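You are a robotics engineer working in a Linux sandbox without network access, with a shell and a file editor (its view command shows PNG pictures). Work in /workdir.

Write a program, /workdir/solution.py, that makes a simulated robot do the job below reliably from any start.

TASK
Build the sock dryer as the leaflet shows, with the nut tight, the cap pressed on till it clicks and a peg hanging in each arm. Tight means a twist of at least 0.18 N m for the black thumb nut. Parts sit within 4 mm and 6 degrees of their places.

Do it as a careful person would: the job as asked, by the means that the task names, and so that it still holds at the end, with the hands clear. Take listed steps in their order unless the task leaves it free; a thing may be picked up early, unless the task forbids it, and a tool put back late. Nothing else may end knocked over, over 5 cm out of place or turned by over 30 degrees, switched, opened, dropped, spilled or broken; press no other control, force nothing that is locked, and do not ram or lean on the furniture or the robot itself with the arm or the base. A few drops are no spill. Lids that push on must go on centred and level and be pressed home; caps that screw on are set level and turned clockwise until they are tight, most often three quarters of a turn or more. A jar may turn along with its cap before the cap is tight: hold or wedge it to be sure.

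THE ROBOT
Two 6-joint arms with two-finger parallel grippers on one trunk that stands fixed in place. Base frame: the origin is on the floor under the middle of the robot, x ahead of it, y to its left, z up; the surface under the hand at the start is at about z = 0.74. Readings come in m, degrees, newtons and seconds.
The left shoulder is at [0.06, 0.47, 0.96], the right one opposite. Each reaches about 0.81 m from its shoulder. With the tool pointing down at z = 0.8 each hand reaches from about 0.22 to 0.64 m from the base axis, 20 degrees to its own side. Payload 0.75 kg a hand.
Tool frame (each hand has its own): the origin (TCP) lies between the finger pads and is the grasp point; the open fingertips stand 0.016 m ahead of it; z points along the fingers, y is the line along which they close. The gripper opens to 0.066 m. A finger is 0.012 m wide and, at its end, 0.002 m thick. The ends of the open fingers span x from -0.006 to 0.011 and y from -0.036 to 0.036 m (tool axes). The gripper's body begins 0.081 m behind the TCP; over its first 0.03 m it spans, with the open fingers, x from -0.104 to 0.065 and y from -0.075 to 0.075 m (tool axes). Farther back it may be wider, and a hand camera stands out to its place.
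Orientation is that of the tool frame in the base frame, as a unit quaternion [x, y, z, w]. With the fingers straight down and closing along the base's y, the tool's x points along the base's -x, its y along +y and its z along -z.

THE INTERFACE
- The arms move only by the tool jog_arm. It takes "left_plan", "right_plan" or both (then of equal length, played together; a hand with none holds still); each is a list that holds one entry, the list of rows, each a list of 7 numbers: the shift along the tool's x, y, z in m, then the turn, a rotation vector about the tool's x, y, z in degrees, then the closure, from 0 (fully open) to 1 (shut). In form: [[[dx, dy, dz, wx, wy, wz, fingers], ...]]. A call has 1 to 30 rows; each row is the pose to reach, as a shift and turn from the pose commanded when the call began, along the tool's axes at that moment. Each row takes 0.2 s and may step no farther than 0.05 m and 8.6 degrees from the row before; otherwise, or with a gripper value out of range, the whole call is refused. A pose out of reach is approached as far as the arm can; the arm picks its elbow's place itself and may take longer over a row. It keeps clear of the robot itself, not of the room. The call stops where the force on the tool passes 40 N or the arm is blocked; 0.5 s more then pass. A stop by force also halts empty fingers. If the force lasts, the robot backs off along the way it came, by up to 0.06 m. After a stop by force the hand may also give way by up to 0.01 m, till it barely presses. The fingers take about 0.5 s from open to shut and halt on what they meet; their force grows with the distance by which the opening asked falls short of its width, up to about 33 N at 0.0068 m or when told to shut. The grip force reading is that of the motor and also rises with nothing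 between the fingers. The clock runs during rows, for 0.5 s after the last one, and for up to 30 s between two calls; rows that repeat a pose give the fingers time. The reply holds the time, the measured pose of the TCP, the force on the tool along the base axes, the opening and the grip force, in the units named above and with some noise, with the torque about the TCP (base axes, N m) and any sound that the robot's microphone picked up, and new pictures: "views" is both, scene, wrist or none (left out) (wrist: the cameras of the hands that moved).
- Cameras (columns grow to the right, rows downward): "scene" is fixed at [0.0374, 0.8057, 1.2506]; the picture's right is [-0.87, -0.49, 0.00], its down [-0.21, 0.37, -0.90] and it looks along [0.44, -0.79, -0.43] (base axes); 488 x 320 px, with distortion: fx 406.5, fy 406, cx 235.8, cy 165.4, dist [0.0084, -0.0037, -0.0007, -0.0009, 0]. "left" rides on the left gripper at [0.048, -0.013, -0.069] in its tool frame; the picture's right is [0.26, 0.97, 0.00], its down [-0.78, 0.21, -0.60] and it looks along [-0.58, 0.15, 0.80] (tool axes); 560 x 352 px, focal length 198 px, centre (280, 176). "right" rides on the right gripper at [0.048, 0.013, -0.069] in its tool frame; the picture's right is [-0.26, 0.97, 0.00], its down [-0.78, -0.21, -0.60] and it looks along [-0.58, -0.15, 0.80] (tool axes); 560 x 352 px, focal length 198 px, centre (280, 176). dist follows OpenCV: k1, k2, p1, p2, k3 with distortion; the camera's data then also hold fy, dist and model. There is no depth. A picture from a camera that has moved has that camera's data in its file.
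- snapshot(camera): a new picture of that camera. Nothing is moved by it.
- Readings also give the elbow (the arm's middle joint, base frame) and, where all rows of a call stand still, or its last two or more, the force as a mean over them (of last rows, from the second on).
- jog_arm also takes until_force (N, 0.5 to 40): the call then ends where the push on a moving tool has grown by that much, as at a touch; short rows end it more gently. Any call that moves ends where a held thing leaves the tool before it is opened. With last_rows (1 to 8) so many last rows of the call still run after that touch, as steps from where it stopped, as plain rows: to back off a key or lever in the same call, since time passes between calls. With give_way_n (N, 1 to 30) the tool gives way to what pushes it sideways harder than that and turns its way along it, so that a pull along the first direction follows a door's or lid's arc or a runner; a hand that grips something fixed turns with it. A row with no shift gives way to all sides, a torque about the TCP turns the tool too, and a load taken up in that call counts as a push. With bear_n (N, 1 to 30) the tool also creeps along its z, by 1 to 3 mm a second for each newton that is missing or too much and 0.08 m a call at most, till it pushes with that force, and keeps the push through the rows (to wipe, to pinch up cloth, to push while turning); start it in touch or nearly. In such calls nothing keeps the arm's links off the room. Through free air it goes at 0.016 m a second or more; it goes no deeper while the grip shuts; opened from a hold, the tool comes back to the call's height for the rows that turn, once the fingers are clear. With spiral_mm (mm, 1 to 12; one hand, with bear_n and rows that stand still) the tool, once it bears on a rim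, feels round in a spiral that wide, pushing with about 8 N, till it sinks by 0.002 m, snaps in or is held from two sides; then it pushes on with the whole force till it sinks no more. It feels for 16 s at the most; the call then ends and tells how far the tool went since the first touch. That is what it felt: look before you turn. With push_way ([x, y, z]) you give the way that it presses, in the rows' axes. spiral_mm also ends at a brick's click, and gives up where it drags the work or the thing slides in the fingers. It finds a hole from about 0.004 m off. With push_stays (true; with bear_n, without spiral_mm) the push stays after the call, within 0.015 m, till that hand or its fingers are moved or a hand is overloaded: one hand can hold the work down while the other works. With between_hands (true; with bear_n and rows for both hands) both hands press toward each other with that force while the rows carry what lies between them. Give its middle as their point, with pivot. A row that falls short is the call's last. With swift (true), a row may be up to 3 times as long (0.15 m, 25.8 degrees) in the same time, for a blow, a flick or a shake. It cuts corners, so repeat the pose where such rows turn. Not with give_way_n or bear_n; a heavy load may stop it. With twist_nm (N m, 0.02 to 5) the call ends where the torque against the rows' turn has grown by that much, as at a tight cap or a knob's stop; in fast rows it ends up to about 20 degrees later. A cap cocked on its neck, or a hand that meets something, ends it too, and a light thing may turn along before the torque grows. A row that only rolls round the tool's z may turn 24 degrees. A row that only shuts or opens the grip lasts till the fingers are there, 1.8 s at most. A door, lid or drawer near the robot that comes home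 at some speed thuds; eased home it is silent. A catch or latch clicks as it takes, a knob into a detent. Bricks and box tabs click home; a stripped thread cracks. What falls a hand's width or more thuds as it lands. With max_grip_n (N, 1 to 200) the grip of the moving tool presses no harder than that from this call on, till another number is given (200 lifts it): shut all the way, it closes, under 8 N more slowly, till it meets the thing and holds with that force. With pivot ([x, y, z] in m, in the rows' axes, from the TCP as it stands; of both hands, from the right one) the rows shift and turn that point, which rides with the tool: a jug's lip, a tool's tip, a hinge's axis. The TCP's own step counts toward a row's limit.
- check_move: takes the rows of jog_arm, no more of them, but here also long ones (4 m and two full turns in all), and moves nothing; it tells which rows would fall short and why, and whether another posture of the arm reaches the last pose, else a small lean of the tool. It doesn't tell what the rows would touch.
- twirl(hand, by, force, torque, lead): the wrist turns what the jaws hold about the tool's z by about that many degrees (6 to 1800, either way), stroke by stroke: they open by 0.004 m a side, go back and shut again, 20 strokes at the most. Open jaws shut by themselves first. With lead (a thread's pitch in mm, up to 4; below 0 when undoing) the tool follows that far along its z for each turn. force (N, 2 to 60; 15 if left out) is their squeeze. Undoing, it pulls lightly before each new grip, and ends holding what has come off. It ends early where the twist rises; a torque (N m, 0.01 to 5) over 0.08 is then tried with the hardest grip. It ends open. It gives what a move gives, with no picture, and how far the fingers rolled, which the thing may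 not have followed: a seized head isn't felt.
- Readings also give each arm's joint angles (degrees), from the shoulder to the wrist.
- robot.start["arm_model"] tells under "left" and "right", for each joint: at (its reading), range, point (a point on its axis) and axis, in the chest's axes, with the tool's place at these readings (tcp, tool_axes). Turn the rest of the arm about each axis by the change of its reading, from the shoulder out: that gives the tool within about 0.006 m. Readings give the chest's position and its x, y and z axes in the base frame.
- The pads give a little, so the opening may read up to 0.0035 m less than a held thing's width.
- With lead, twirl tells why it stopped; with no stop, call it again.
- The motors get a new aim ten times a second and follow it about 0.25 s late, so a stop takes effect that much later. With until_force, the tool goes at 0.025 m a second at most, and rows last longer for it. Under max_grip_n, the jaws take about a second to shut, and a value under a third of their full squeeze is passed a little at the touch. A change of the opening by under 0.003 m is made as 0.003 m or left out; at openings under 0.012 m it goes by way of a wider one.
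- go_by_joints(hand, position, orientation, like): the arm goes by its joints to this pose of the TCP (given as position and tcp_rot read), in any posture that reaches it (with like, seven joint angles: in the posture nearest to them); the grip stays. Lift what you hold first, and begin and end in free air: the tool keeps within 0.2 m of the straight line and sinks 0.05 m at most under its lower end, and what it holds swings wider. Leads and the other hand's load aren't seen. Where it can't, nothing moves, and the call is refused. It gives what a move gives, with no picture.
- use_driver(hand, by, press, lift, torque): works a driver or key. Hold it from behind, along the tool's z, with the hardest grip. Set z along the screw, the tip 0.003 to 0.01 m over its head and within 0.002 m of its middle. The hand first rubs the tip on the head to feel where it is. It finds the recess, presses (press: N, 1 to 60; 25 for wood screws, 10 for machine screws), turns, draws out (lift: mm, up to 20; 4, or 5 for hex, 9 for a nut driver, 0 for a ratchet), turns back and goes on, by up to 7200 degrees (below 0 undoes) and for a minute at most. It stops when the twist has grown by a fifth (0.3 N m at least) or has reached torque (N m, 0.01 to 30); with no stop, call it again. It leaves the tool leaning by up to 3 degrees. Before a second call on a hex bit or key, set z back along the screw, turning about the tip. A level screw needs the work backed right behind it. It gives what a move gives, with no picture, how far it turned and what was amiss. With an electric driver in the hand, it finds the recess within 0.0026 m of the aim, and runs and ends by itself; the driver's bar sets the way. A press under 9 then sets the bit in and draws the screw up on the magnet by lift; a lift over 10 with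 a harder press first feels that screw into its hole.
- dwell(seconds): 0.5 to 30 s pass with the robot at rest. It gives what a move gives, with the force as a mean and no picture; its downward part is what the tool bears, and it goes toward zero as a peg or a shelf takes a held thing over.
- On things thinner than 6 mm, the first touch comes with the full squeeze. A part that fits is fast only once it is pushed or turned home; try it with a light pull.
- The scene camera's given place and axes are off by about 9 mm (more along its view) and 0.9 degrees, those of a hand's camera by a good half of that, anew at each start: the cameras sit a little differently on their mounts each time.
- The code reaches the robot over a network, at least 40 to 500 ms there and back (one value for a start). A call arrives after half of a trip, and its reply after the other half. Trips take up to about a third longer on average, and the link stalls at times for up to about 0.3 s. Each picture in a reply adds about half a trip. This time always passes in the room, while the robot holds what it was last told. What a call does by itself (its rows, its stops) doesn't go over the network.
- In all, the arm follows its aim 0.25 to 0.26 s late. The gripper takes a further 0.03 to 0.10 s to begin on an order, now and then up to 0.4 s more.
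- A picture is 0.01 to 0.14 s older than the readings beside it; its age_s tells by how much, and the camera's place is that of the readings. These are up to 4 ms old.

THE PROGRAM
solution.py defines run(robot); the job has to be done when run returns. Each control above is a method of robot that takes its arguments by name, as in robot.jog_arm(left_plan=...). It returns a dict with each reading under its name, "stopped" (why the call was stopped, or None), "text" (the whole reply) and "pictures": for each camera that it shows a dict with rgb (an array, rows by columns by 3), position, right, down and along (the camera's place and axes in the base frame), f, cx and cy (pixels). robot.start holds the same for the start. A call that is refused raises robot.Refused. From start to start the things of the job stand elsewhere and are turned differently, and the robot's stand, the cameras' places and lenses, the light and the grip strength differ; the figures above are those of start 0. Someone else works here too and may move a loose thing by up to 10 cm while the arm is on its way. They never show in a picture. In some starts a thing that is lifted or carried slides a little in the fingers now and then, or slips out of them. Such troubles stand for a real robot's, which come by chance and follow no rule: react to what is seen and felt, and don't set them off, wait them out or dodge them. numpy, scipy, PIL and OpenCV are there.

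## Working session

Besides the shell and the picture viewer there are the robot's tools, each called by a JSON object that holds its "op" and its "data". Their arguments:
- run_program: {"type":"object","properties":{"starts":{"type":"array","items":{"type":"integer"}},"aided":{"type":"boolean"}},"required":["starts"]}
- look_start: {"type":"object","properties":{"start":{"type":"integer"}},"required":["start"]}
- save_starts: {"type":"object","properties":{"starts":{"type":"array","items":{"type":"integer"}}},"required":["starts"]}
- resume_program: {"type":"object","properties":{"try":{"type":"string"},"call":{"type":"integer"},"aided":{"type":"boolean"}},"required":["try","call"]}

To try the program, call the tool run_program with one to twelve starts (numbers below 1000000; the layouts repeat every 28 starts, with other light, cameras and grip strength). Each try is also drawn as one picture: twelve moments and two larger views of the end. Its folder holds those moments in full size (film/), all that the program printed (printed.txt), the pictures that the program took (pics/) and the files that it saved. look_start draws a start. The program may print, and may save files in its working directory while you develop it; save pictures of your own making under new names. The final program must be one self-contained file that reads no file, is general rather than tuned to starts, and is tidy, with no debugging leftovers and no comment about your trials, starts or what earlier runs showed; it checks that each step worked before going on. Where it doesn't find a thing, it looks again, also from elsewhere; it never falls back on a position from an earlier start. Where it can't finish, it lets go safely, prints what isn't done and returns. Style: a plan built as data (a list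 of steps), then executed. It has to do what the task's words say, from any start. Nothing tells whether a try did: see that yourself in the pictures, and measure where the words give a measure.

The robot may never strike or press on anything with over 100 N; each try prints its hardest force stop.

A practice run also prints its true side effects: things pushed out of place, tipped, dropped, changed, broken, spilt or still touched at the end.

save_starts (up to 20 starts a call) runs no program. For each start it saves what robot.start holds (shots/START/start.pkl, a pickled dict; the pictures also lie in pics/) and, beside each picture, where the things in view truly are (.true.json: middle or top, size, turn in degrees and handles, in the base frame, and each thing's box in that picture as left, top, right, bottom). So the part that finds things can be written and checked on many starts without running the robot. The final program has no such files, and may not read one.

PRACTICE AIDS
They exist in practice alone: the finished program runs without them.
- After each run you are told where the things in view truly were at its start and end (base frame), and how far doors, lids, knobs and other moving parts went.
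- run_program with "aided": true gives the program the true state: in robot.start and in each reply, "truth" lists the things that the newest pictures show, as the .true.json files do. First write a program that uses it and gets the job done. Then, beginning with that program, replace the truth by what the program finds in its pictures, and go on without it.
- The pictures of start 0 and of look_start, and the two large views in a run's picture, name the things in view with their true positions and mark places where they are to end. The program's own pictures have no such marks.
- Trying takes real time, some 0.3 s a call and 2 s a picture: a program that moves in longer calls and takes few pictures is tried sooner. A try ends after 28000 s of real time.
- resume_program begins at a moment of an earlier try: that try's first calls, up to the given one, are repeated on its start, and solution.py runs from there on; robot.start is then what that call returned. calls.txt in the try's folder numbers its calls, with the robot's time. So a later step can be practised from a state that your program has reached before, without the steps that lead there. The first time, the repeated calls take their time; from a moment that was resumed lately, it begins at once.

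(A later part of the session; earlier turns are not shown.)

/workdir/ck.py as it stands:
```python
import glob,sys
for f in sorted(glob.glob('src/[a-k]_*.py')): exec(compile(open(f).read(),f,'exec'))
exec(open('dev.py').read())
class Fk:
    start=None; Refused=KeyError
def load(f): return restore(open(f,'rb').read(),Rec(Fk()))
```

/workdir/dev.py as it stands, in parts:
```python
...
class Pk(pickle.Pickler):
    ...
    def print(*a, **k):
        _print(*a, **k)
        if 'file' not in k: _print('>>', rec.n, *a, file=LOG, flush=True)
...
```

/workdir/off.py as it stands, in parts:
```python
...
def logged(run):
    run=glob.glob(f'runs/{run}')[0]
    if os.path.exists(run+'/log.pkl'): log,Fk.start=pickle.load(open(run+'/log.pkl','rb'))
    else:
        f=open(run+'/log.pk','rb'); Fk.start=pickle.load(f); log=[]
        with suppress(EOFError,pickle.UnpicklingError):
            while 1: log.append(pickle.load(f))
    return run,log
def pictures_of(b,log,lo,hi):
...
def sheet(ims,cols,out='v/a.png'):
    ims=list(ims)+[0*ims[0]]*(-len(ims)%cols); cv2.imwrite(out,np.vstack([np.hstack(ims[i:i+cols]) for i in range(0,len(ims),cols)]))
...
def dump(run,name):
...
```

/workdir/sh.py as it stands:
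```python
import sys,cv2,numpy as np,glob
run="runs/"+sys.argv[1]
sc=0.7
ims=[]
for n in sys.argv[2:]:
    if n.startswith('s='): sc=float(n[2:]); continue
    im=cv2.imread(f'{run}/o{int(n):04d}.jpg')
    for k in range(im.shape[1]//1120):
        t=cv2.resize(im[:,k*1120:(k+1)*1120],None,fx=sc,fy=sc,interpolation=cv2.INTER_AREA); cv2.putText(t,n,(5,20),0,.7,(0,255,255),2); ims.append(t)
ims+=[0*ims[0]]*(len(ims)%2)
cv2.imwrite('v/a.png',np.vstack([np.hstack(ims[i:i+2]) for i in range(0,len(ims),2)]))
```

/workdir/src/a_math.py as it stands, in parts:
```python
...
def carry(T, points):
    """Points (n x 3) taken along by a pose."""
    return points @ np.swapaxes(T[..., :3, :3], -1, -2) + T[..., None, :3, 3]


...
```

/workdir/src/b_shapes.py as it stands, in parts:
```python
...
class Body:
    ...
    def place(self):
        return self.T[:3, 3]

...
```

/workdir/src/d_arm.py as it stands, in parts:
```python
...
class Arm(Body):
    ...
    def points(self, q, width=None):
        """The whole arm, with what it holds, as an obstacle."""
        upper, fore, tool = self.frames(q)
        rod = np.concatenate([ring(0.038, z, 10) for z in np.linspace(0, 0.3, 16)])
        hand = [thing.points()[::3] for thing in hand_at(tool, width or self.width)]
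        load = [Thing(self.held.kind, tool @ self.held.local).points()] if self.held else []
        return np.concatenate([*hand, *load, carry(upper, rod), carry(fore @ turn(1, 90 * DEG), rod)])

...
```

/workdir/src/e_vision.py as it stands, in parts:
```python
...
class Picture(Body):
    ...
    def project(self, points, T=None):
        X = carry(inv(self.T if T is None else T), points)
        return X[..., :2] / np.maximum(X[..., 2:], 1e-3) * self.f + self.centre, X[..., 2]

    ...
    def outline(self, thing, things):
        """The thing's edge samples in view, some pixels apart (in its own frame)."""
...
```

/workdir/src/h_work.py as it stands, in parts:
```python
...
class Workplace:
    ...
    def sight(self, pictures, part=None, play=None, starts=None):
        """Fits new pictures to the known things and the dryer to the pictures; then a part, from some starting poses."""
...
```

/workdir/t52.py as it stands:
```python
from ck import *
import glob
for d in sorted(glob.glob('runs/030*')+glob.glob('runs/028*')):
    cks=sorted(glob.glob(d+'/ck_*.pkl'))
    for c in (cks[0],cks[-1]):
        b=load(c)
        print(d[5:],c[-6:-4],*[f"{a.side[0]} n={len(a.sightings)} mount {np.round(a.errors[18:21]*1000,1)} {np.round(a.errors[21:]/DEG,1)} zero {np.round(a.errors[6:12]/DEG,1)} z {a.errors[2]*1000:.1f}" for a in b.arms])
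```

```bash
cd /workdir; export OMP_NUM_THREADS=1 OPENBLAS_NUM_THREADS=1; sed -i 's/for c in (cks\[0\],cks\[-1\]):/for c in cks[-1:]:/' t52.py; python3 t52.py; python3 sh.py 030_start10 1648 1663 1677 s=0.7
```

```text
028_start0 20 l n=117 mount [-2.1  1.6  3.4] [-0.3  0.4  0.3] zero [-0.  -0.1 -0.2  4.  -0.1 -1.3] z 0.5 r n=88 mount [ 1.7  3.9 -6.2] [-0.5  0.1  0. ] zero [ 0.   0.4  0.1 -0.9 -1.5 -1. ] z 1.5
028_start11 20 l n=716 mount [-1.4  2.7  6.3] [ 0.2 -0.2 -0.1] zero [ 0.1 -0.7  0.1  1.9 -1.5 -1.4] z -0.1 r n=628 mount [-0.4 -8.   1.6] [-0.   0.3  0.3] zero [ 0.  -0.5  0.6  6.6 -0.3  2.6] z 1.0
028_start13 12 l n=182 mount [-5.2 -0.4  7.1] [ 0.2 -0.1 -0. ] zero [ 0.  -0.1 -0.1 -0.5 -0.5 -0.3] z 0.4 r n=146 mount [ 3.2 -1.   0.6] [ 0.1 -0.2 -0.2] zero [ 0.   0.3 -0.  -0.2 -0.8  0.8] z 2.5
028_start19 05 l n=109 mount [ 1.2  0.7 -7.9] [-0.2 -0.1 -0. ] zero [-0.   0.1 -0.1  0.2 -0.4  2.2] z 1.3 r n=106 mount [-5.6  0.1  0.5] [-0.6 -0.1  0. ] zero [-0.  -0.1  0.   0.4  0.2  2.5] z 1.1
028_start20 17 l n=121 mount [-8.  -3.8  8.7] [ 0.  -0.1  0.1] zero [-0.  -0.2  0.2  5.5 -0.4  4.8] z 0.1 r n=140 mount [ -2.3   0.  -10.3] [-0.1 -0.4 -0.3] zero [-0.  -0.8 -0.2  2.3 -1.1 -3.7] z 0.6
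028_start27 20 l n=171 mount [ 0.2 -3.8 -7.3] [0.3 0.2 0.1] zero [-0.1  0.2 -0.  -0.3 -0.2 -3.5] z 1.1 r n=187 mount [-1.9 -0.7  8.1] [ 0.3 -0.7 -0.6] zero [-0.1 -0.1 -0.4  1.7 -1.1 -5.7] z 1.5
028_start4 03 l n=28 mount [ 7.2  0.6 -0.3] [ 0.3  0.  -0.1] zero [-0.1  0.3 -0.  -0.5 -0.9 -1. ] z 1.0 r n=23 mount [ 4.8 -0.4  2.2] [0.2 0.2 0. ] zero [-0.1  0.2 -0.   0.1 -2.7 -3.1] z 0.6
028_start7 20 l n=127 mount [ 1.9 -0.6  3.4] [-0.1  0.2  0.1] zero [ 0.  -0.4  0.5 -2.   0.1 -2.9] z 1.3 r n=153 mount [-2.5 -2.4 -0.6] [ 0.5 -0.  -0. ] zero [ 0.   0.3 -0.1 -0.1 -0.1 -1.3] z 1.5
030_start1 20 l n=130 mount [-2.   3.1  9.3] [-0.3 -0.3 -0.2] zero [ 0.   0.3  0.  -1.4 -0.9  3.6] z 1.1 r n=140 mount [ 2.4  1.5 -5.7] [-0.3  0.4  0.2] zero [ 0.   0.2 -0.6 -3.   0.1 -3.8] z 0.4
030_start10 17 l n=145 mount [1.6 1.8 2.2] [ 0.  -0.2 -0.2] zero [ 0.   0.   0.6 -2.3 -0.7 -1.8] z 2.2 r n=94 mount [-0.3 -2.6 -4.2] [-0.   0.4  0.3] zero [ 0.   0.  -0.4  2.  -2.7 -0.7] z 0.8
030_start12 14 l n=118 mount [ 3.1  0.7 -5.7] [-0.4  0.1 -0. ] zero [ 0.  -0.5  0.4 -1.4 -0.2 -4.2] z 0.6 r n=107 mount [-4.1 -4.5  6.3] [-0.1  0.4  0.4] zero [ 0.  -0.4 -0.8 -2.3 -1.4  2. ] z 0.1
030_start17 20 l n=227 mount [ 3.8  3.7 -8.6] [-0.1  0.1 -0. ] zero [ 0.   0.2 -0.  -3.  -1.  -1.9] z 0.4 r n=217 mount [-1.   2.1  0.2] [-0.1  0.4  0.3] zero [-0.   0.3  0.   2.9 -1.2 -0.6] z 2.7
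030_start22 13 l n=129 mount [ 1.9  1.9 -1.2] [-0.1  0.3  0.2] zero [-0.  -0.4 -0.1  1.1  1.2 -0.3] z -0.0 r n=102 mount [-3.6  0.8 -1.7] [0.4 0.4 0.3] zero [-0.  -0.2  0.4  1.9  0.3 -0.5] z 1.8
030_start23 20 l n=122 mount [ -3.7   2.1 -12.8] [ 0.1 -0.   0.1] zero [ 0.  -0.3  0.3 -2.   0.6  1.7] z 0.8 r n=137 mount [ 0.5 -2.8 -0.4] [-0.8 -0.  -0. ] zero [-0.  -0.3  0.   0.3  4.   0.4] z 1.8
030_start3 20 l n=124 mount [2.  3.8 1.9] [ 0.2 -0.2 -0. ] zero [ 0.   0.2 -0.3 -0.3 -0.9  6.1] z 1.0 r n=141 mount [-1.3  0.3 -5. ] [-0.5  0.2  0.1] zero [-0.   0.5 -0.1  3.4  0.  -2.3] z 0.9
030_start5 07 l n=107 mount [-2.2  2.2 19.2] [ 0.3 -0.3 -0.2] zero [ 0.   0.6 -0.1 -1.8 -0.8 -3.3] z 1.7 r n=93 mount [-1.2 -2.9 -7.4] [0.1 0.2 0.2] zero [-0.   0.  -0.2  1.9 -0.7  2.2] z 0.6
030_start6 08 l n=105 mount [-2.4 -0.1  9.9] [-0.1 -0.4 -0.3] zero [ 0.  -0.   0.2 -1.4  1.5 -1.7] z 1.1 r n=102 mount [-7.9  6.2  8.5] [-0.3 -0.2 -0.1] zero [ 0.   0.1  0.3  0.2 -0.8 -1.2] z 1.6
030_start9 20 l n=163 mount [-6.3  4.6  7. ] [ 0.2 -0.2 -0.1] zero [ 0.   0.2 -0.  -1.7 -0.2 -2.4] z 1.4 r n=150 mount [-2.4  3.9 -7.2] [0.1 0.  0. ] zero [ 0.  -0.3  0.  -2.3 -2.2 -2.3] z 0.8
```

```bash
cd /workdir; export OMP_NUM_THREADS=1 OPENBLAS_NUM_THREADS=1; cat > t53.py <<'E'
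from off import *
ims=[]
for run in ('030_start5','030_start23'):
    d,log=logged(run); b=load(sorted(glob.glob(d+'/ck_*.pkl'))[-1])
    n=[n for n,name,kw,r in log if name=='snapshot' and kw['camera']=='left'][8]
    p=pictures_of(b,log,n,n)[0]
    im=cv2.resize(np.clip(p.tones[..., ::-1], 0, 255).astype(np.uint8), None, fx=1.5, fy=1.5)
    for f in p.fingers:
        for u in p.project(f.points())[0]:
            cv2.circle(im, tuple(np.round((u + .5) * 1.5 - .5).astype(int)), 1, (0,255,0), -1)
    ims.append(im); print(p.f,p.centre,p.width)
sheet(ims,2)
E
python3 t53.py
```

```text
197.7 [279.5 175.5] 0.066
197.7 [279.5 175.5] 0.066
```

View /workdir/v/a.png

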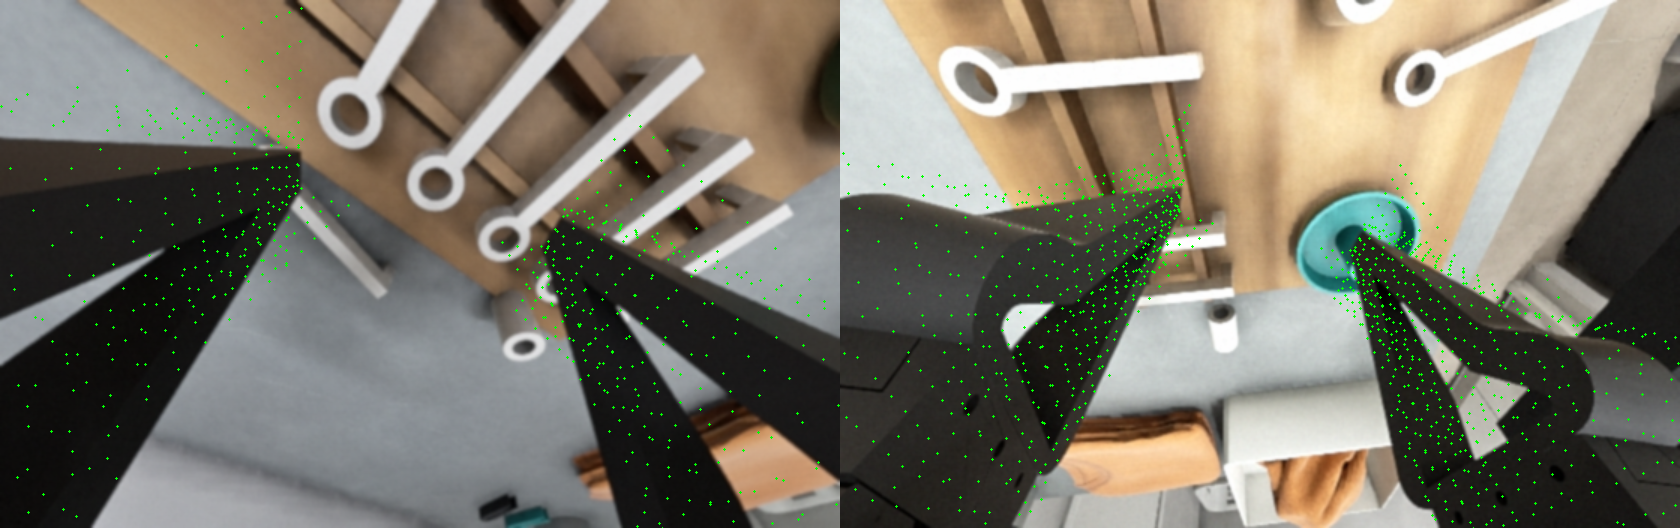

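```bash
cd /workdir; export OMP_NUM_THREADS=1 OPENBLAS_NUM_THREADS=1; grep -v "wind" runs/030_start5/trace.txt | awk '/CK 05/{f=1} f' | cut -c1-200 | head -40; python3 sh.py 030_start10 1648 1663 1677 s=0.7
```

```text
CK 05 call 400 t 656 01:35:48
   pick 0.6s left {} skew 0 w 0.0092 0.025 part [0.535 0.191 0.768] pad [-0.02 -0.    0.01] z [ 0.71 -0.   -0.7 ] q [-43.  38. 105.  91.  29.  61.]
   sight 406 arm 0.80 [-0.3 -0.1  0.2 -0.5 -0.   0.1] stand 0.68 [-2.3  1.6  1.3] l 0.3 0.1s
   take 412 left True 0.0092 0.0079 [ 0.2  0.7 -0.  -0.   0.   0.1]
   from_hand 0.0s left (0, (array([-54.,  50.,  47.,  27.,  44., 147.]), np.float64(0.915)))
   sight 418 arm 0.78 [ 1.3 -2.3 -0.3 -2.   0.3 -1.9] stand 0.69 [-1.6  0.   1. ] l 1.0 r 0.9 0.2s
   sight 425 arm 0.75 [-0.3 -2.  -0.2 -1.2  0.1 -0.3] stand 0.72 [-1.5 -0.4  2.1] l 1.0 r 0.3 0.6s
   sight 429 arm 0.76 [-0.1 -0.3  0.4  0.8 -0.2 -0.9] stand 0.73 [-1.5 -0.7  2.2] l 0.1 r 0.3 0.4s
   rub 434 0.4 [ 1.  -1.4 18.2] [-0.3 -0.6 15.6]
   lower 438 True [ 0.5 -0.  21.3] [-0.5 -2.5  4.1]
   sight 441 arm 0.64 [-2.  -1.6  0.  -5.6 -0.2 -1.6] stand 0.74 [-1.3 -0.8  2.4] l 0.5 r 0.4 0.4s
   sight 445 arm 0.80 [ 1.9  0.3 -0.3 -0.1  0.1 -1.6] stand 0.72 [-1.1 -0.9  2.1] l 0.5 r 0.3 0.4s
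   sight 451 arm 0.64 [0.2 0.8 0.2 2.1 0.2 0.2] stand 0.74 [-1.2 -1.4  2.3] l 0.2 r 0.3 0.5s
   rub 461 0.4 [ 0.8 -1.3 16.4] [ 0.9 -0.2 14.3]
   rub 464 0.4 [ 0.  -0.7 12.7] [-0.1 -0.5 11.4]
   rub 469 0.4 [ 0.7 -1.2  7.4] [ 0.8 -0.3  4.8]
   lower 472 True [ 0.2  0.3 20.7] [0.2 0.4 5.8]
   sight 475 arm 0.61 [-1.2  0.3 -1.1 -3.9  3.5  7.4] stand 0.73 [-1.5 -2.2  2.6] l 0.4 r 0.6 0.5s
   sight 480 arm 0.46 [ 0.8  0.2 -0.2  0.2  1.5  0.9] stand 0.67 [-1.7 -2.4  3.3] l 0.2 r 0.8 0.9s
   sight 484 arm 0.43 [-3.7  0.3 -0.2 -0.5  3.8  2.6] stand 0.55 [-1.4 -2.5  3.7] l 0.4 r 0.5 0.3s
   sight 488 arm 0.35 [-1.8  2.3 -0.   5.4 -5.4 -2.4] stand 0.69 [-2.4 -2.1  2.9] l 0.6 r 1.2 0.6s
>> 495 arm 2: the arm needs a new grip
   sight 512  stand 0.72 [-1.4 -1.7  2.7] r 0.6 0.1s
   sight 512  stand 0.79 [-2.1 -2.1  2.7] l 0.6 0.1s
   sight 512  stand 0.00 [-2.1 -2.1  2.7] r 0.4 0.0s
   sight 512  stand 0.73 [-1.8 -1.9  2.4] r 0.7 0.1s
   gather 512 4 arm:0.80@[ 0.334 -0.087  0.756] up 1.0 missing []
   pick 0.8s left {} skew 0 w 0.0092 0.025 part [ 0.334 -0.087  0.756] pad [-0.02  0.    0.01] z [-0.08 -0.57 -0.82] q [ -55.   49.   76.  -41.   37. -101.]
   sight 516 arm 0.89 [ 0.1 -0.4  0.8 -1.3 -0.6  0.1] stand 0.62 [-4.4 -2.   2.4] l 0.5 0.2s
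   take 523 left True 0.0092 0.0079 [-0.1 -0.1  0.1 -0.  -0.1  0.1]
   from_hand 0.0s left (0, (array([-54.,  50.,  47.,  28.,  44., 145.]), np.float64(0.915)))
   sight 530 arm 0.75 [-0.1  0.1  0.6  1.1  0.6  0.1] stand 0.69 [-1.5 -2.   0.8] l 0.1 r 0.3 0.7s
   sight 537 arm 0.82 [ 0.3 -0.2  0.2  0.1  0.1  0.6] stand 0.72 [-1.1 -2.4 -0.6] l 0.2 r 0.3 0.2s
   lower 549 True [ 0.3 -0.3 23.1] [-0.  -2.2  2.7]
   sight 552 arm 0.87 [-1.1 -0.2 -0.2 -0.2  2.2 -0.9] stand 0.69 [-1.3 -2.7 -1.7] l 0.1 r 0.5 0.1s
   sight 556 arm 0.84 [ 0.4  0.2 -0.2  0.2 -0.1  0.9] stand 0.72 [-1.1 -3.  -1.9] l 0.1 r 0.5 0.2s
   rub 571 0.4 [-0.3 -2.   3.7] [-0.9 -1.   4.5]
   rub 573 1.2 [-0.9 -1.   4.5] [-1.1 -1.   4.8]
   rub 576 2.0 [-1.1 -1.   4.8] [-1.  -1.   4.9]
   lower 577 False [-0.8  0.9 20.9] [-0.6 -1.6  5.9]
```

View /workdir/v/a.png

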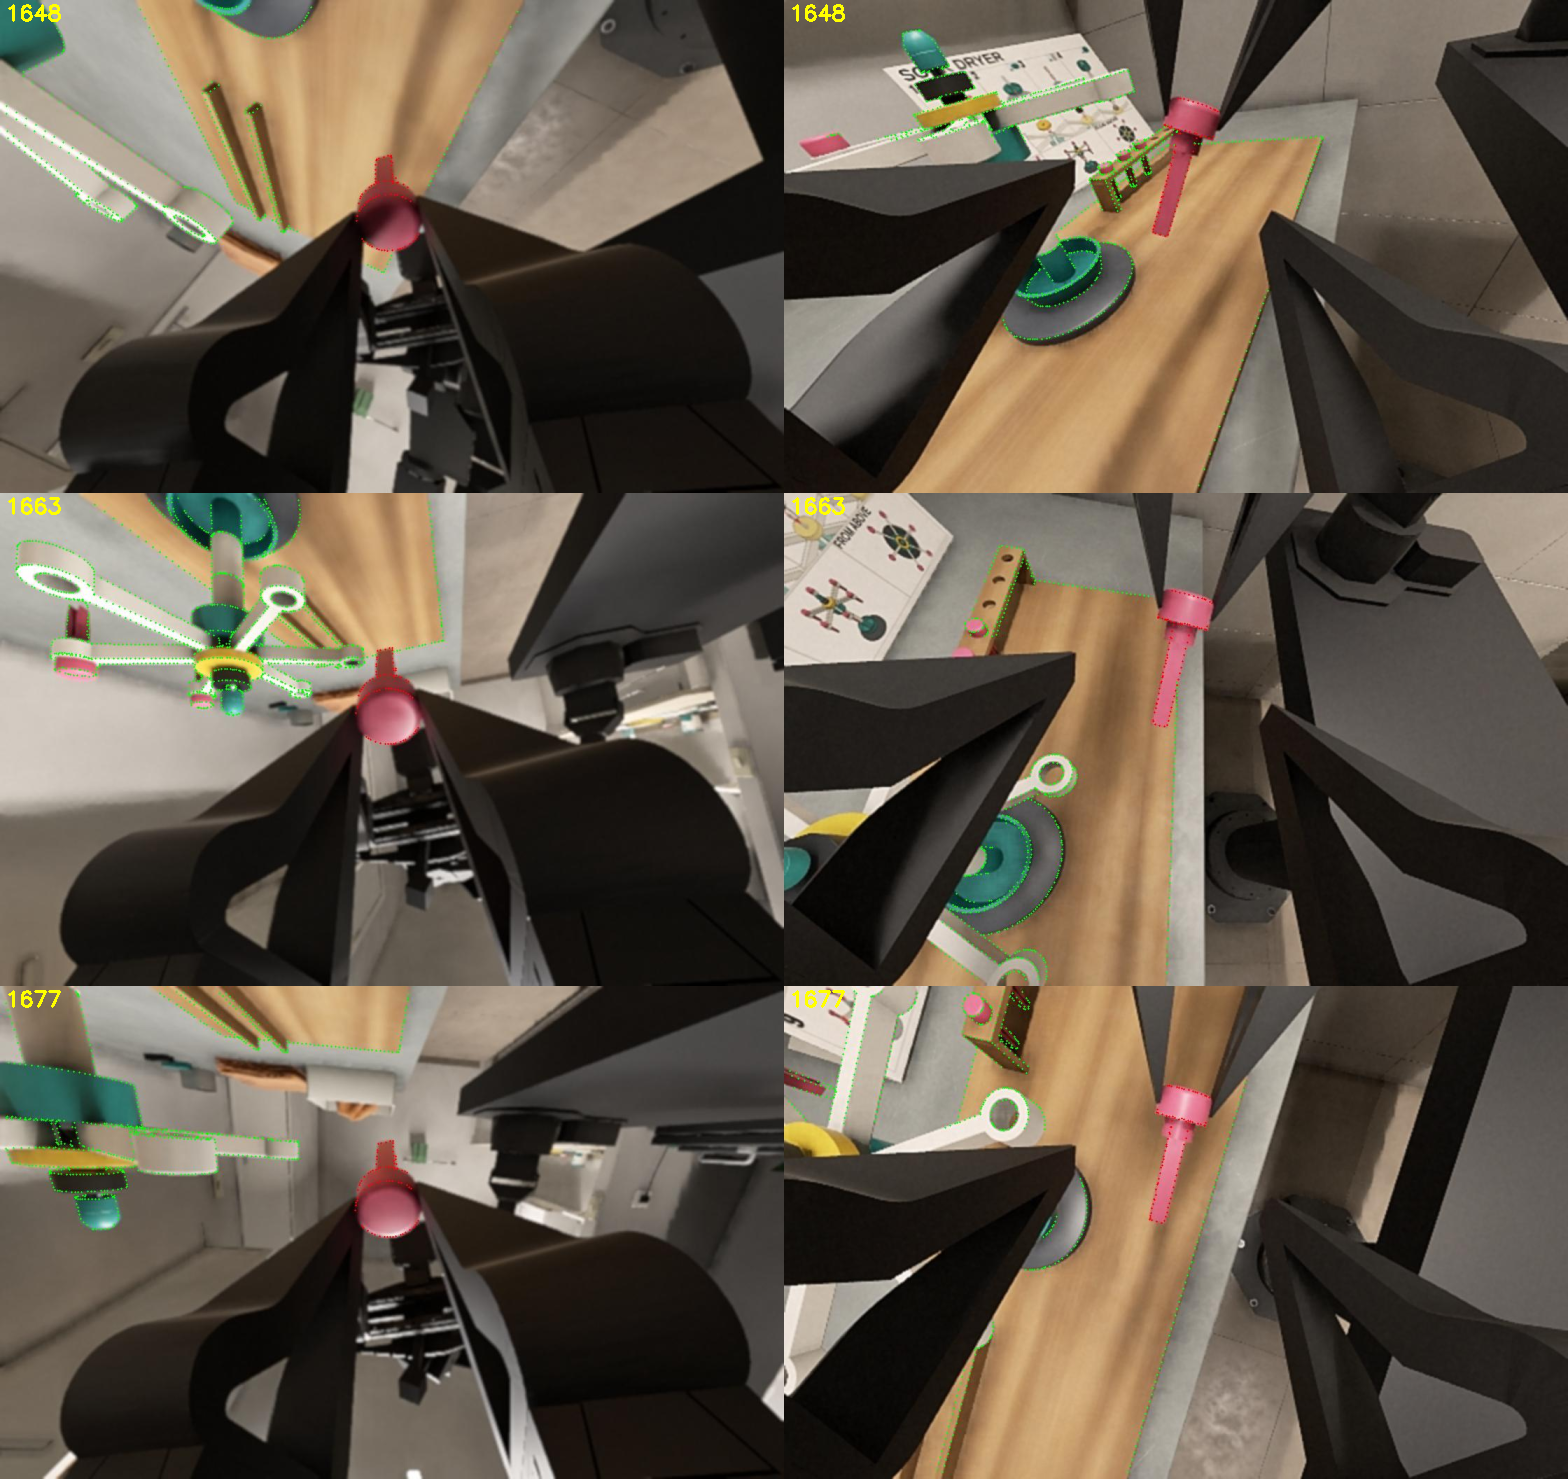

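```bash
cd /workdir; export OMP_NUM_THREADS=1 OPENBLAS_NUM_THREADS=1; cat > t54.py <<'E'
from off import *
ims=[]
for run,ns in (('030_start10',(1648,1663,1677,1691,1544,1551,1599,1604)),):
    for n in ns:
        b,P,part,a=dump(run,f's{n:04d}')
        b.robot.n=9999
        import os; os.chdir('/tmp'); b.sight(P,part,*a); os.chdir('/workdir')
        p=P[1]; sc=6; half=45
        im=cv2.resize(np.clip(p.tones[..., ::-1], 0, 255).astype(np.uint8), None, fx=sc, fy=sc, interpolation=cv2.INTER_CUBIC)
        for u in p.project(carry(part.T, p.outline(part, [part])[:, :3]))[0]:
            cv2.circle(im, tuple(np.round((u + .5) * sc - .5).astype(int)), 1, (0, 255,0), -1)
        u=np.clip(p.project(part.place[None])[0][0],55,p.size-55).astype(int)*sc
        ims.append(im[u[1]-55*sc:u[1]+55*sc,u[0]-35*sc:u[0]+35*sc])
sheet(ims,4)
E
python3 t54.py 2>&1 | tail
```

```text
   sight 9999 peg 0.73 [-1.5  1.   0.5  1.7  0.5 -1.4] stand 0.85 [-0.1  5.2  1.2] r 1.7 l 1.0 0.6s
   sight 9999 peg 0.69 [-0.1  0.9 -0.2 -1.  -0.3 -2.5] stand 0.80 [1.2 4.7 1.3] r 1.2 l 0.7 0.6s
   sight 9999 peg 0.76 [-1.   0.  -0.2 -0.1  0.4 -1.2] stand 0.73 [0.9 5.  1.3] r 1.9 l 1.1 0.6s
   sight 9999 peg 0.70 [-0.4  0.1 -0.6 -0.2 -0.3 -0.1] stand 0.85 [1.2 4.6 1. ] r 0.7 l 1.3 0.6s
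   sight 9999 peg 0.80 [ 0.3 -0.1 -0.9  1.3  0.4  0.2] stand 0.71 [-0.4  5.6  1.5] l 0.2 r 1.8 0.2s
   sight 9999 peg 0.82 [ 0.1 -0.1 -0.5 -0.1  0.4 -0.1] stand 0.72 [-0.3  5.4  1.7] l 0.3 r 1.2 0.5s
   sight 9999 peg 0.69 [-0.9  0.5 -0.3  1.6 -0.6 -0.3] stand 0.00 [1.1 5.6 1.3] r 0.7 l 0.9 0.5s
   sight 9999 peg 0.69 [-0.5  0.7 -0.9 -0.4 -0.4 -0.9] stand 0.00 [1.1 6.3 1.4] r 1.1 l 0.3 0.5s
```

View /workdir/v/a.png

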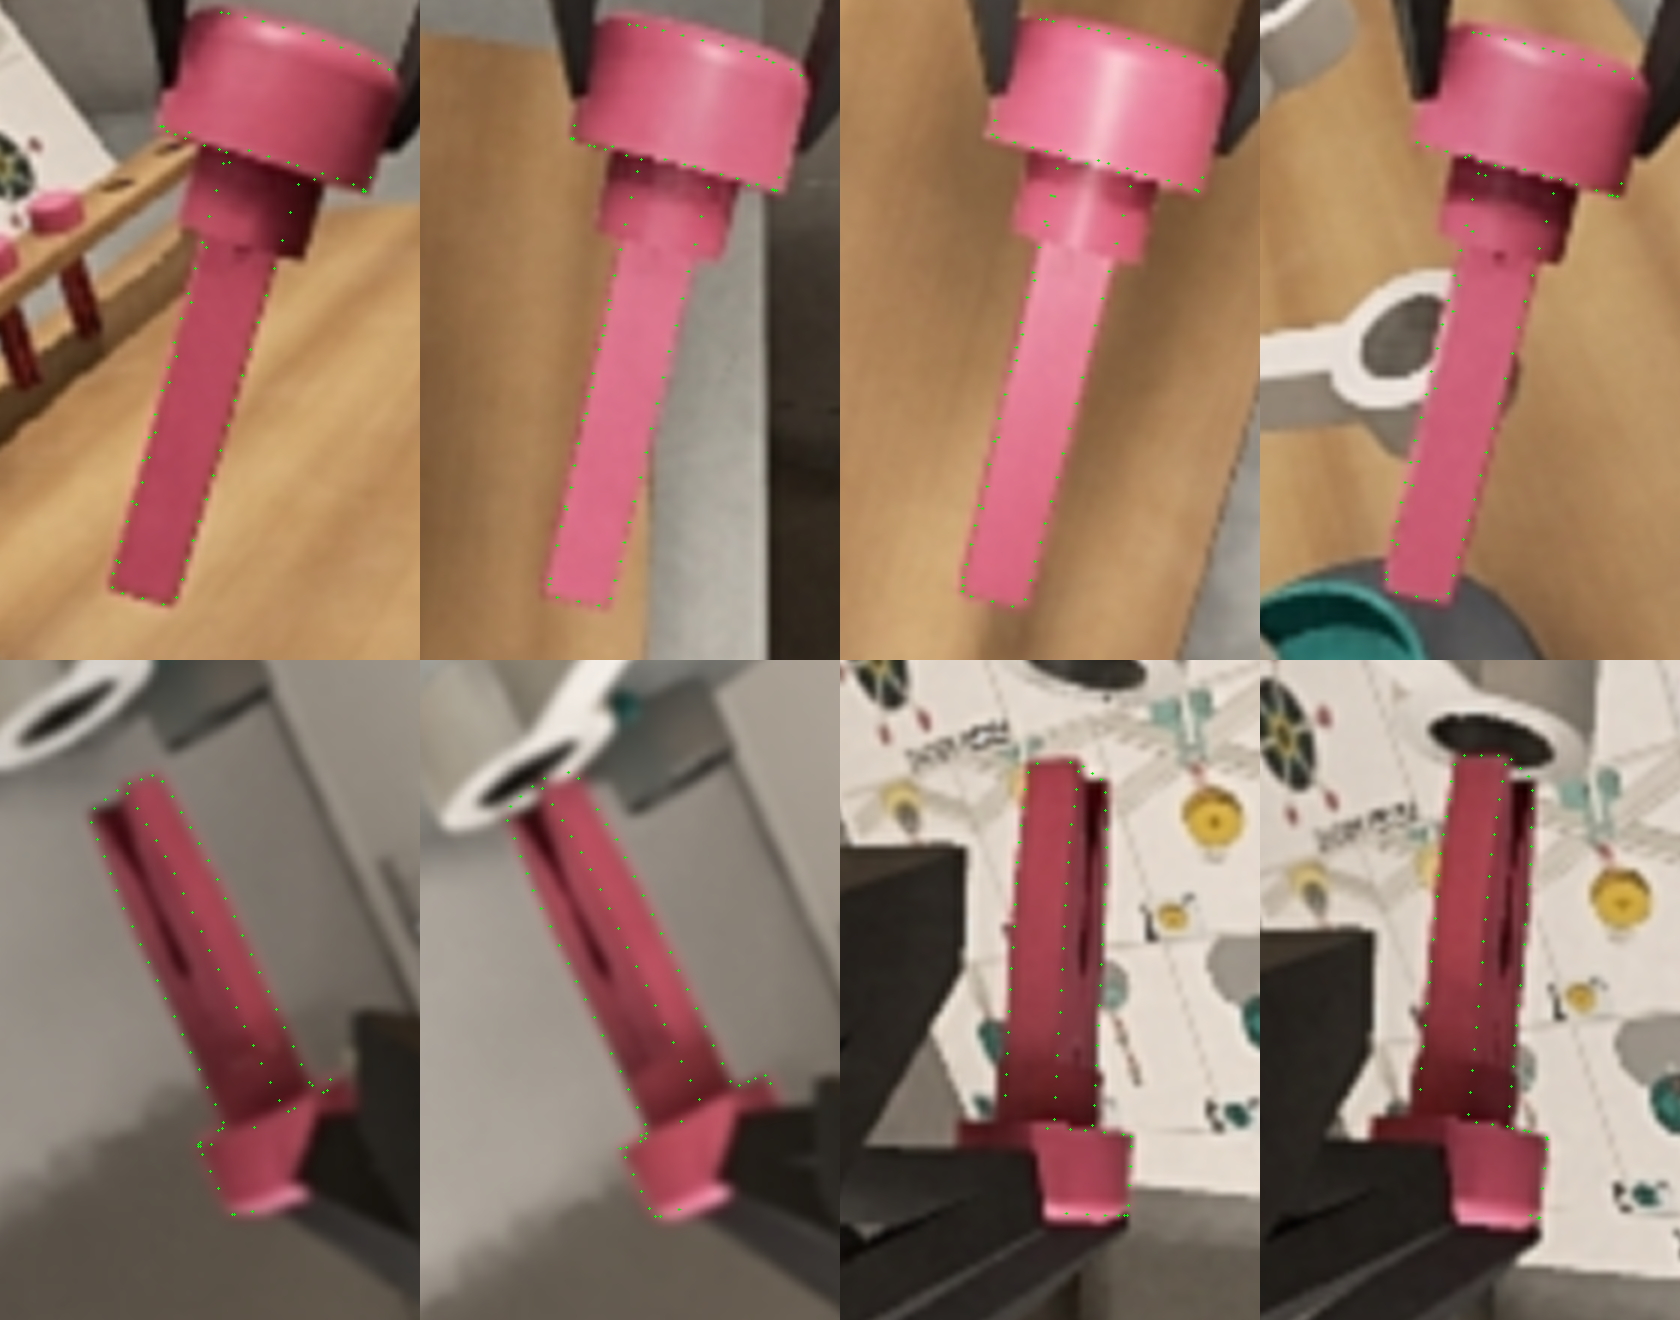

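```bash
cd /workdir; for s in 1 3 9 23 12 17 22; do echo == $s; grep ">>\|STOP" runs/030_start$s/trace.txt | cut -c1-200; done
```

```text
== 1
>> 525 arm 4: the arm has shifted in the hand
>> 559 arm 4: the arm has shifted in the hand
>> 566 arm 4: the arm has shifted in the hand
>> 1320 peg 3: the peg has shifted in the hand
>> 1334 peg 3: the peg has shifted in the hand
>> 1367 peg 3: the peg is not seen in its seat
>> 1495 peg 6: the peg has shifted in the hand
>> 1529 peg 6: the peg is not seen in its seat
>> 1539 DONE 2866
== 3
>> 539 arm 4: the arm has shifted in the hand
>> 546 arm 4: the arm has shifted in the hand
>> 1358 peg 1: the peg needs a new grip
>> 1666 DONE 2998
== 9
   STOP 340 jog_arm stopped in row 7 (left hand): the held thing left the tool; the commanded pose is now the measured one
>> 340 arm 1: the arm slipped out of the left hand
>> 666 arm 4: the arm is not seen in its seat
>> 751 arm 5: the arm is not where it was
>> 852 arm 6: the arm is not between the fingers
>> 877 arm 6: the arm is not between the fingers
>> 901 arm 6: the arm is not between the fingers
>> 1476 peg 1: the peg has shifted in the hand
>> 1604 peg 3: the peg is not seen in its seat
>> 1635 peg 4: the peg has shifted in the hand
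>> 1775 DONE 3476
== 23
>> 95 dish: the dish needs a new grip
>> 716 disc: the disc is not between the fingers
>> 1271 peg 2: the peg has shifted in the hand
>> 1290 peg 2: the peg has shifted in the hand
>> 1513 DONE 3172
== 12
>> 1081 cap: the cap is not where it was
   STOP 1107 jog_arm stopped in row 8 (right hand): the held thing left the tool; the commanded pose is now the measured one
>> 1107 cap: the cap slipped out of the right hand
>> 1124 cap: no cap can be taken
>> 1169 cap: no cap can be taken
>> 1217 cap: no cap can be taken
>> 1282 cap: the cap needs a new grip
>> 1330 cap: the cap needs a new grip
>> 1330 FAILED 14 cap
== 17
>> 817 nut: the nut needs a new grip
>> 1343 peg 2: the right arm was stopped
   STOP 1355 jog_arm stopped in row 16 (right hand): the held thing left the tool; the commanded pose is now the measured one
>> 1355 peg 2: the peg slipped out of the right hand
>> 1396 peg 2: the peg has shifted in the hand
>> 1405 peg 2: the right arm cannot reach that far
>> 1571 peg 5: the peg has shifted in the hand
>> 1674 peg 5: the peg needs a new grip
>> 1814 peg 6: no peg can be taken
   STOP 1882 jog_arm stopped in row 7 (right hand): the force on the tool passed its limit at 40 N (the readings are from after the stop); the commanded pose is now the measured one
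>> 1882 peg 6: the right arm was stopped
>> 1963 peg 6: no peg can be taken
>> 2044 peg 6: no peg can be taken
>> 2124 peg 6: no peg can be taken
>> 2177 peg 6: the left arm was stopped
>> 2264 peg 6: no peg can be taken
>> 2264 FAILED 20 peg 6
== 22
>> 606 arm 6: the arm is not between the fingers
>> 634 arm 6: the arm is not between the fingers
>> 660 arm 6: the arm is not between the fingers
>> 758 arm 6: no arm can be taken
>> 842 arm 6: no arm can be taken
>> 982 nut: the nut is not where it was
>> 1039 tighten the nut: no hand can swing round the nut
>> 1039 tighten the nut: no hand can swing round the nut
>> 1039 tighten the nut: no hand can swing round the nut
>> 1039 tighten the nut: no hand can swing round the nut
>> 1039 tighten the nut: no hand can swing round the nut
>> 1039 tighten the nut: no hand can swing round the nut
>> 1039 tighten the nut: no hand can swing round the nut
>> 1039 FAILED 13 tighten the nut
```

```bash
cd /workdir; for s in 1 9 23 3; do echo == $s; grep -v "wind" runs/030_start$s/trace.txt | awk '/CK 14/{f=1} f' | grep "from_hand\|accept\|>>\|lower\|pick" | cut -c1-150 | sed 's/np.float64//g;s/array//g' ; done
```

```text
== 1
   pick 8.7s right {} skew 0 w 0.022 0.033 part [ 0.563 -0.493  0.789] pad [ 0.    -0.     0.027] z [ 0.44  0.74 -0.51] q [-25.  42.  96.  76.  63.  5
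   from_hand 0.1s right (0, (([ 27.,  46.,  58.,  65.,  48., 103.]), (0.927)))
   lower 1234 True [ 0.2  0.5 52.1] [ 0.  -0.2  9. ]
   accept True [ 0.2 -1.7  0.7] 2.0 0.72
   pick 7.6s right {} skew 0 w 0.022 0.033 part [ 0.563 -0.304  0.789] pad [ 0.    -0.     0.027] z [ 0.22  0.45 -0.87] q [  8.  34.  91.  40.  43. -7
   from_hand 0.2s right (0, (([30., 34., 63.,  6., 53., -3.]), (0.921)))
   lower 1280 True [ 1.1 -0.3 52.7] [-0.5  0.1  3.3]
   accept True [0.1 0.4 0.3] 0.7 0.8
   pick 8.6s right {} skew 0 w 0.022 0.033 part [ 0.564 -0.399  0.789] pad [ 0.    -0.     0.027] z [-0.02  0.71 -0.71] q [  -9.   46.   76.   49.   7
   pick 8.8s right {} skew 0 w 0.022 0.033 part [ 0.563 -0.257  0.789] pad [ 0.    -0.     0.027] z [ 0.27  0.67 -0.69] q [ 8. 37. 96. 71. 42. 74.]
   from_hand 0.1s right (0, (([  57.,   41.,   59.,  -35.,   49., -118.]), (0.92)))
>> 1320 peg 3: the peg has shifted in the hand
   from_hand 0.1s right (0, (([  54.,   36.,   68.,  -28.,   37., -130.]), (0.922)))
>> 1334 peg 3: the peg has shifted in the hand
   from_hand 0.0s right (0, (([  50.,   35.,   70.,  -11.,   32., -153.]), (0.922)))
   lower 1358 True [ 0.2  0.  51.1] [-1.  -0.7  4.5]
   accept False [-2.5 -2.9  0.6] 2.9 0.81
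>> 1367 peg 3: the peg is not seen in its seat
   accept True [-0.2 -0.8  0.5] 0.6 0.86
   pick 13.8s right {} skew 0 w 0.022 0.033 part [ 0.563 -0.446  0.789] pad [ 0.    -0.     0.027] z [-0.  0. -1.] q [ 2. 39. 76.  3. 65.  6.]
   from_hand 0.2s right (0, (([32., 32., 63.,  3., 85., -1.]), (0.92)))
   lower 1410 True [ 0.1  0.2 52.2] [-1.6 -1.1  1.9]
   accept True [-0.2 -1.2  0.9] 0.8 0.82
   pick 16.1s right {} skew 0 w 0.022 0.033 part [ 0.563 -0.351  0.789] pad [-0.    -0.     0.027] z [ 0.26  0.01 -0.97] q [14. 33. 89. -2. 43. 20.]
   from_hand 0.1s right (0, (([52., 32., 63.,  5., 70., -2.]), (0.92)))
   lower 1462 True [-0.1 -0.4 52.1] [0.1 0.4 5.7]
   accept True [0.2 0.2 0.6] 0.9 0.79
   pick 22.2s right {} skew 0 w 0.022 0.033 part [ 0.562 -0.399  0.789] pad [-0.     0.     0.027] z [-0.08  0.01 -1.  ] q [ 6. 44. 68.  5. 73. 21.]
   pick 22.1s right {} skew 0 w 0.022 0.033 part [ 0.559 -0.397  0.789] pad [ 0.    -0.     0.027] z [-0.16  0.03 -0.99] q [ 6. 48. 61.  6. 80.  4.]
   from_hand 0.4s right (0, (([45., 25., 75.,  3., 80., -6.]), (0.914)))
>> 1495 peg 6: the peg has shifted in the hand
   from_hand 0.7s right (0, (([40., 26., 74., 11., 82., 65.]), (0.92)))
   lower 1520 True [ 0.2  0.1 52.4] [-0.5 -0.4  3.7]
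   accept False [ 4.  -1.4  0.9] 6.0 0.81
>> 1529 peg 6: the peg is not seen in its seat
   accept True [-0.1 -1.1  0.2] 1.3 0.79
>> 1539 DONE 2866
== 9
   pick 12.1s right {} skew 0 w 0.022 0.033 part [ 0.569 -0.347  0.789] pad [0.    0.    0.027] z [ 0.33  0.63 -0.71] q [-3. 35. 99. 68. 47. 67.]
   from_hand 0.1s right (0, (([ 34.,  46.,  51.,  30.,  47., 143.]), (0.919)))
>> 1476 peg 1: the peg has shifted in the hand
   from_hand 0.1s right (0, (([ 36.,  42.,  58.,  20.,  39., 156.]), (0.923)))
   lower 1498 True [-0.4 -0.  52.6] [-1.  -0.5  2.8]
   accept True [-1.7 -2.2  0.7] 2.2 0.76
   pick 7.8s right {} skew 0 w 0.022 0.033 part [ 0.57  -0.395  0.789] pad [-0.     0.     0.027] z [ 0.01  0.69 -0.72] q [  -9.   45.   76.   49.   7
   from_hand 0.1s right (0, (([32., 29., 79., -2., 29.,  7.]), (0.922)))
   lower 1548 True [ 0.3  0.4 51.5] [0.4 0.6 4.5]
   accept True [0.1 0.6 0.5] 0.5 0.88
   pick 8.1s right {} skew 0 w 0.022 0.033 part [ 0.571 -0.489  0.789] pad [0.    0.    0.027] z [ 0.07  0.7  -0.71] q [-20.  49.  71.  47.  80.  60.]
   from_hand 0.1s right (0, (([  54.,   37.,   66.,  -26.,   39., -138.]), (0.92)))
   lower 1595 True [ 0.4  0.4 50.7] [-0.9 -0.2  3.4]
   accept False [-1.2 -3.6  0.9] 2.9 0.76
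>> 1604 peg 3: the peg is not seen in its seat
   accept True [ 1.3 -1.3  0.4] 2.1 0.75
   pick 23.1s right {} skew 0 w 0.022 0.033 part [ 0.568 -0.3    0.789] pad [0.    0.    0.027] z [ 0.05  0.25 -0.97] q [ 13.  41.  74.  18.  62. -72.
   from_hand 0.3s right (0, (([31., 24., 77.,  2., 66.,  2.]), (0.921)))
>> 1635 peg 4: the peg has shifted in the hand
   from_hand 0.2s right (0, (([ 36.,  32.,  64., -10.,  83.,  77.]), (0.921)))
   lower 1656 True [-0.1  0.2 53.1] [-1.4 -0.2  3.2]
   accept True [-1.3  0.3  2.1] 0.1 0.8
   pick 12.7s right {} skew 0 w 0.022 0.033 part [ 0.567 -0.253  0.789] pad [-0.     0.     0.027] z [ 0.01  0.26 -0.97] q [ 17.  45.  66.  18.  67. -
   from_hand 0.1s right (0, (([52., 31., 66.,  2., 70.,  3.]), (0.92)))
   lower 1708 True [-0.1  1.4 53.1] [0.4 0.1 3.8]
   accept True [0.8 0.5 1.3] 0.7 0.75
   pick 17.9s right {} skew 0 w 0.022 0.033 part [ 0.569 -0.441  0.789] pad [-0.    -0.     0.027] z [ 0.   -0.01 -1.  ] q [ 2. 41. 72.  2. 68.  2.]
   from_hand 0.2s right (0, (([44., 25., 74.,  2., 83.,  7.]), (0.919)))
   lower 1766 True [-0.6  0.1 53. ] [-0.5 -0.4  3.4]
   accept True [ 0.4 -0.1  0.8] 0.9 0.8
>> 1775 DONE 3476
== 23
   pick 7.6s right {} skew 0 w 0.022 0.033 part [ 0.596 -0.548  0.789] pad [0.    0.    0.027] z [ 0.4   0.57 -0.72] q [ -22.   42.   83.   54.   54. 
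   pick 5.5s right {} skew 0 w 0.022 0.033 part [ 0.597 -0.501  0.789] pad [0.    0.    0.027] z [ 0.35  0.6  -0.72] q [-18.  42.  84.  54.  54.  66.]
   from_hand 0.0s right (0, (([ 28.,  43.,  56.,  32.,  41., 132.]), (0.919)))
   lower 1241 True [ 1.   1.3 54.1] [0.1 0.8 5.9]
   accept True [ 0.1 -0.6  0.5] 0.7 0.78
   pick 5.6s right {} skew 0 w 0.022 0.033 part [ 0.596 -0.547  0.789] pad [ 0.    -0.     0.027] z [ 0.03 -0.46 -0.89] q [  2.  46.  68. -30.  64.  9
   from_hand 0.2s right (0, (([28., 37., 59., -6., 50., 10.]), (0.919)))
>> 1271 peg 2: the peg has shifted in the hand
   from_hand 0.1s right (0, (([27., 36., 60.,  1., 49.,  0.]), (0.921)))
>> 1290 peg 2: the peg has shifted in the hand
   from_hand 0.1s right (0, (([ 25.,  36.,  60.,   8.,  49., -17.]), (0.922)))
   lower 1317 True [ 0.5 -0.3 52.5] [0.5 1.  3.1]
   accept True [0.8 0.3 0.8] 1.2 0.72
   pick 12.3s right {} skew 0 w 0.022 0.033 part [ 0.597 -0.454  0.789] pad [ 0.    -0.     0.027] z [ 0.19  0.84 -0.51] q [-17.  54.  71.  62.  73.  
   from_hand 0.1s right (0, (([ 58.,  41.,  68., -67.,  49., -87.]), (0.92)))
   lower 1357 True [-0.1  0.1 54. ] [ 0.  -0.8  2.4]
   accept True [ 0.1 -1.6  0.7] 1.0 0.69
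   pick 13.3s right {} skew 0 w 0.022 0.033 part [ 0.597 -0.407  0.789] pad [0.    0.    0.027] z [-0.01 -0.   -1.  ] q [ 8. 48. 60.  0. 68.  5.]
   from_hand 0.4s right (0, (([ 26.,  33.,  61.,  -0.,  81., 105.]), (0.919)))
   lower 1402 True [ 0.4  0.2 51.6] [0.5 0.1 4. ]
   accept True [ 0.7 -0.9  1.3] 1.5 0.78
   pick 19.9s right {} skew 0 w 0.022 0.033 part [ 0.597 -0.359  0.789] pad [-0.     0.     0.027] z [ 0.22  0.12 -0.97] q [ 11.  40.  76.   6.  46. -
   from_hand 0.2s right (0, (([47., 28., 71.,  1., 62., -5.]), (0.92)))
   lower 1446 True [ 1.5  1.3 51.4] [-1.2 -0.7  2.1]
   accept True [0.2 0.7 0.3] 1.0 0.74
   pick 13.5s right {} skew 0 w 0.022 0.033 part [ 0.598 -0.312  0.789] pad [0.    0.    0.027] z [-0.02 -0.01 -1.  ] q [ 17.  52.  52.  -1.  73. 140.
   from_hand 0.2s right (0, (([38., 24., 78., -1., 75., -1.]), (0.913)))
   lower 1504 True [-0.5  0.  52.8] [0.6 0.5 0.8]
   accept True [0.1 0.7 0.6] 0.6 0.85
>> 1513 DONE 3172
== 3
   pick 39.0s right {} skew 0 w 0.022 0.033 part [ 0.612 -0.439  0.789] pad [ 0.    -0.     0.027] z [-0.   -0.01 -1.  ] q [  5.  49.  58.  -4.  74. -
   pick 31.1s right {} skew 0 w 0.022 0.033 part [ 0.613 -0.439  0.788] pad [-0.     0.     0.027] z [ 0.02 -0.02 -1.  ] q [ 5. 49. 58. -5. 72. 45.]
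   from_hand 3.3s right None
>> 1358 peg 1: the peg needs a new grip
   pick 4.4s left {} skew 0 w 0.022 0.033 part [0.408 0.129 0.759] pad [ 0.    -0.     0.027] z [ 0.16 -0.2  -0.97] q [-47.  33. 102.  -2.  31. 102.]
   from_hand 0.1s left (0, (([-29.,  55.,  51., -84.,  36.,  88.]), (0.919)))
   lower 1416 True [ 0.6 -0.1 52.6] [-0.4  0.3  2.5]
   accept True [ 0.1 -2.5  0.6] 0.8 0.64
   pick 6.9s right {} skew 0 w 0.022 0.033 part [ 0.612 -0.345  0.789] pad [0.    0.    0.027] z [-0.03  0.71 -0.71] q [-2. 55. 58. 43. 77. 72.]
   from_hand 0.3s right (0, (([ 31.,  40.,  62.,  16.,  36., 155.]), (0.919)))
   lower 1469 True [-1.3  1.6 51.6] [-0.6 -0.8  1.3]
   accept True [ 1.7 -2.7  1. ] 2.9 0.86
   pick 7.6s right {} skew 0 w 0.022 0.033 part [ 0.612 -0.392  0.789] pad [ 0.    -0.     0.027] z [ 0.32  0.81 -0.5 ] q [-10.  49.  82.  69.  63.  5
   from_hand 0.1s right (0, (([  54.,   48.,   53.,  -44.,   26., -130.]), (0.928)))
   lower 1523 True [-0.2  0.1 49.9] [-2.   0.7 10.6]
   accept True [-1.  -0.7  0.5] 1.3 0.75
   pick 8.2s right {} skew 0 w 0.022 0.033 part [ 0.611 -0.25   0.789] pad [0.    0.    0.027] z [ 0.11  0.24 -0.96] q [ 19.  50.  57.   9.  63. -49.]
   from_hand 0.1s right (0, (([36., 34., 60., -4., 71.,  4.]), (0.92)))
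   lower 1567 True [-0.5 -1.1 50.1] [0.8 0.4 2.7]
   accept True [0.4 0.1 0.9] 0.9 0.81
   pick 11.8s right {} skew 0 w 0.022 0.033 part [ 0.611 -0.298  0.789] pad [-0.     0.     0.027] z [-0.01  0.5  -0.87] q [  9.  52.  57.  28.  70. -
   from_hand 0.1s right (0, (([ 55.,  38.,  57., -10.,  55.,  15.]), (0.92)))
   lower 1611 True [-0.2  0.1 51.4] [-0.1 -0.2  3.9]
   accept True [0.3 0.4 0.4] 0.6 0.74
   pick 15.3s right {} skew 0 w 0.022 0.033 part [ 0.611 -0.203  0.789] pad [0.    0.    0.027] z [ 0.23  0.16 -0.96] q [26. 51. 55. -0. 58. -6.]
   from_hand 0.1s right (0, (([47., 28., 71., -4., 66.,  4.]), (0.92)))
   lower 1657 True [-3.  -0.2 51.7] [-0.1 -0.9  3.3]
   accept True [-0.2  0.5  0.3] 1.1 0.69
>> 1666 DONE 2998
```

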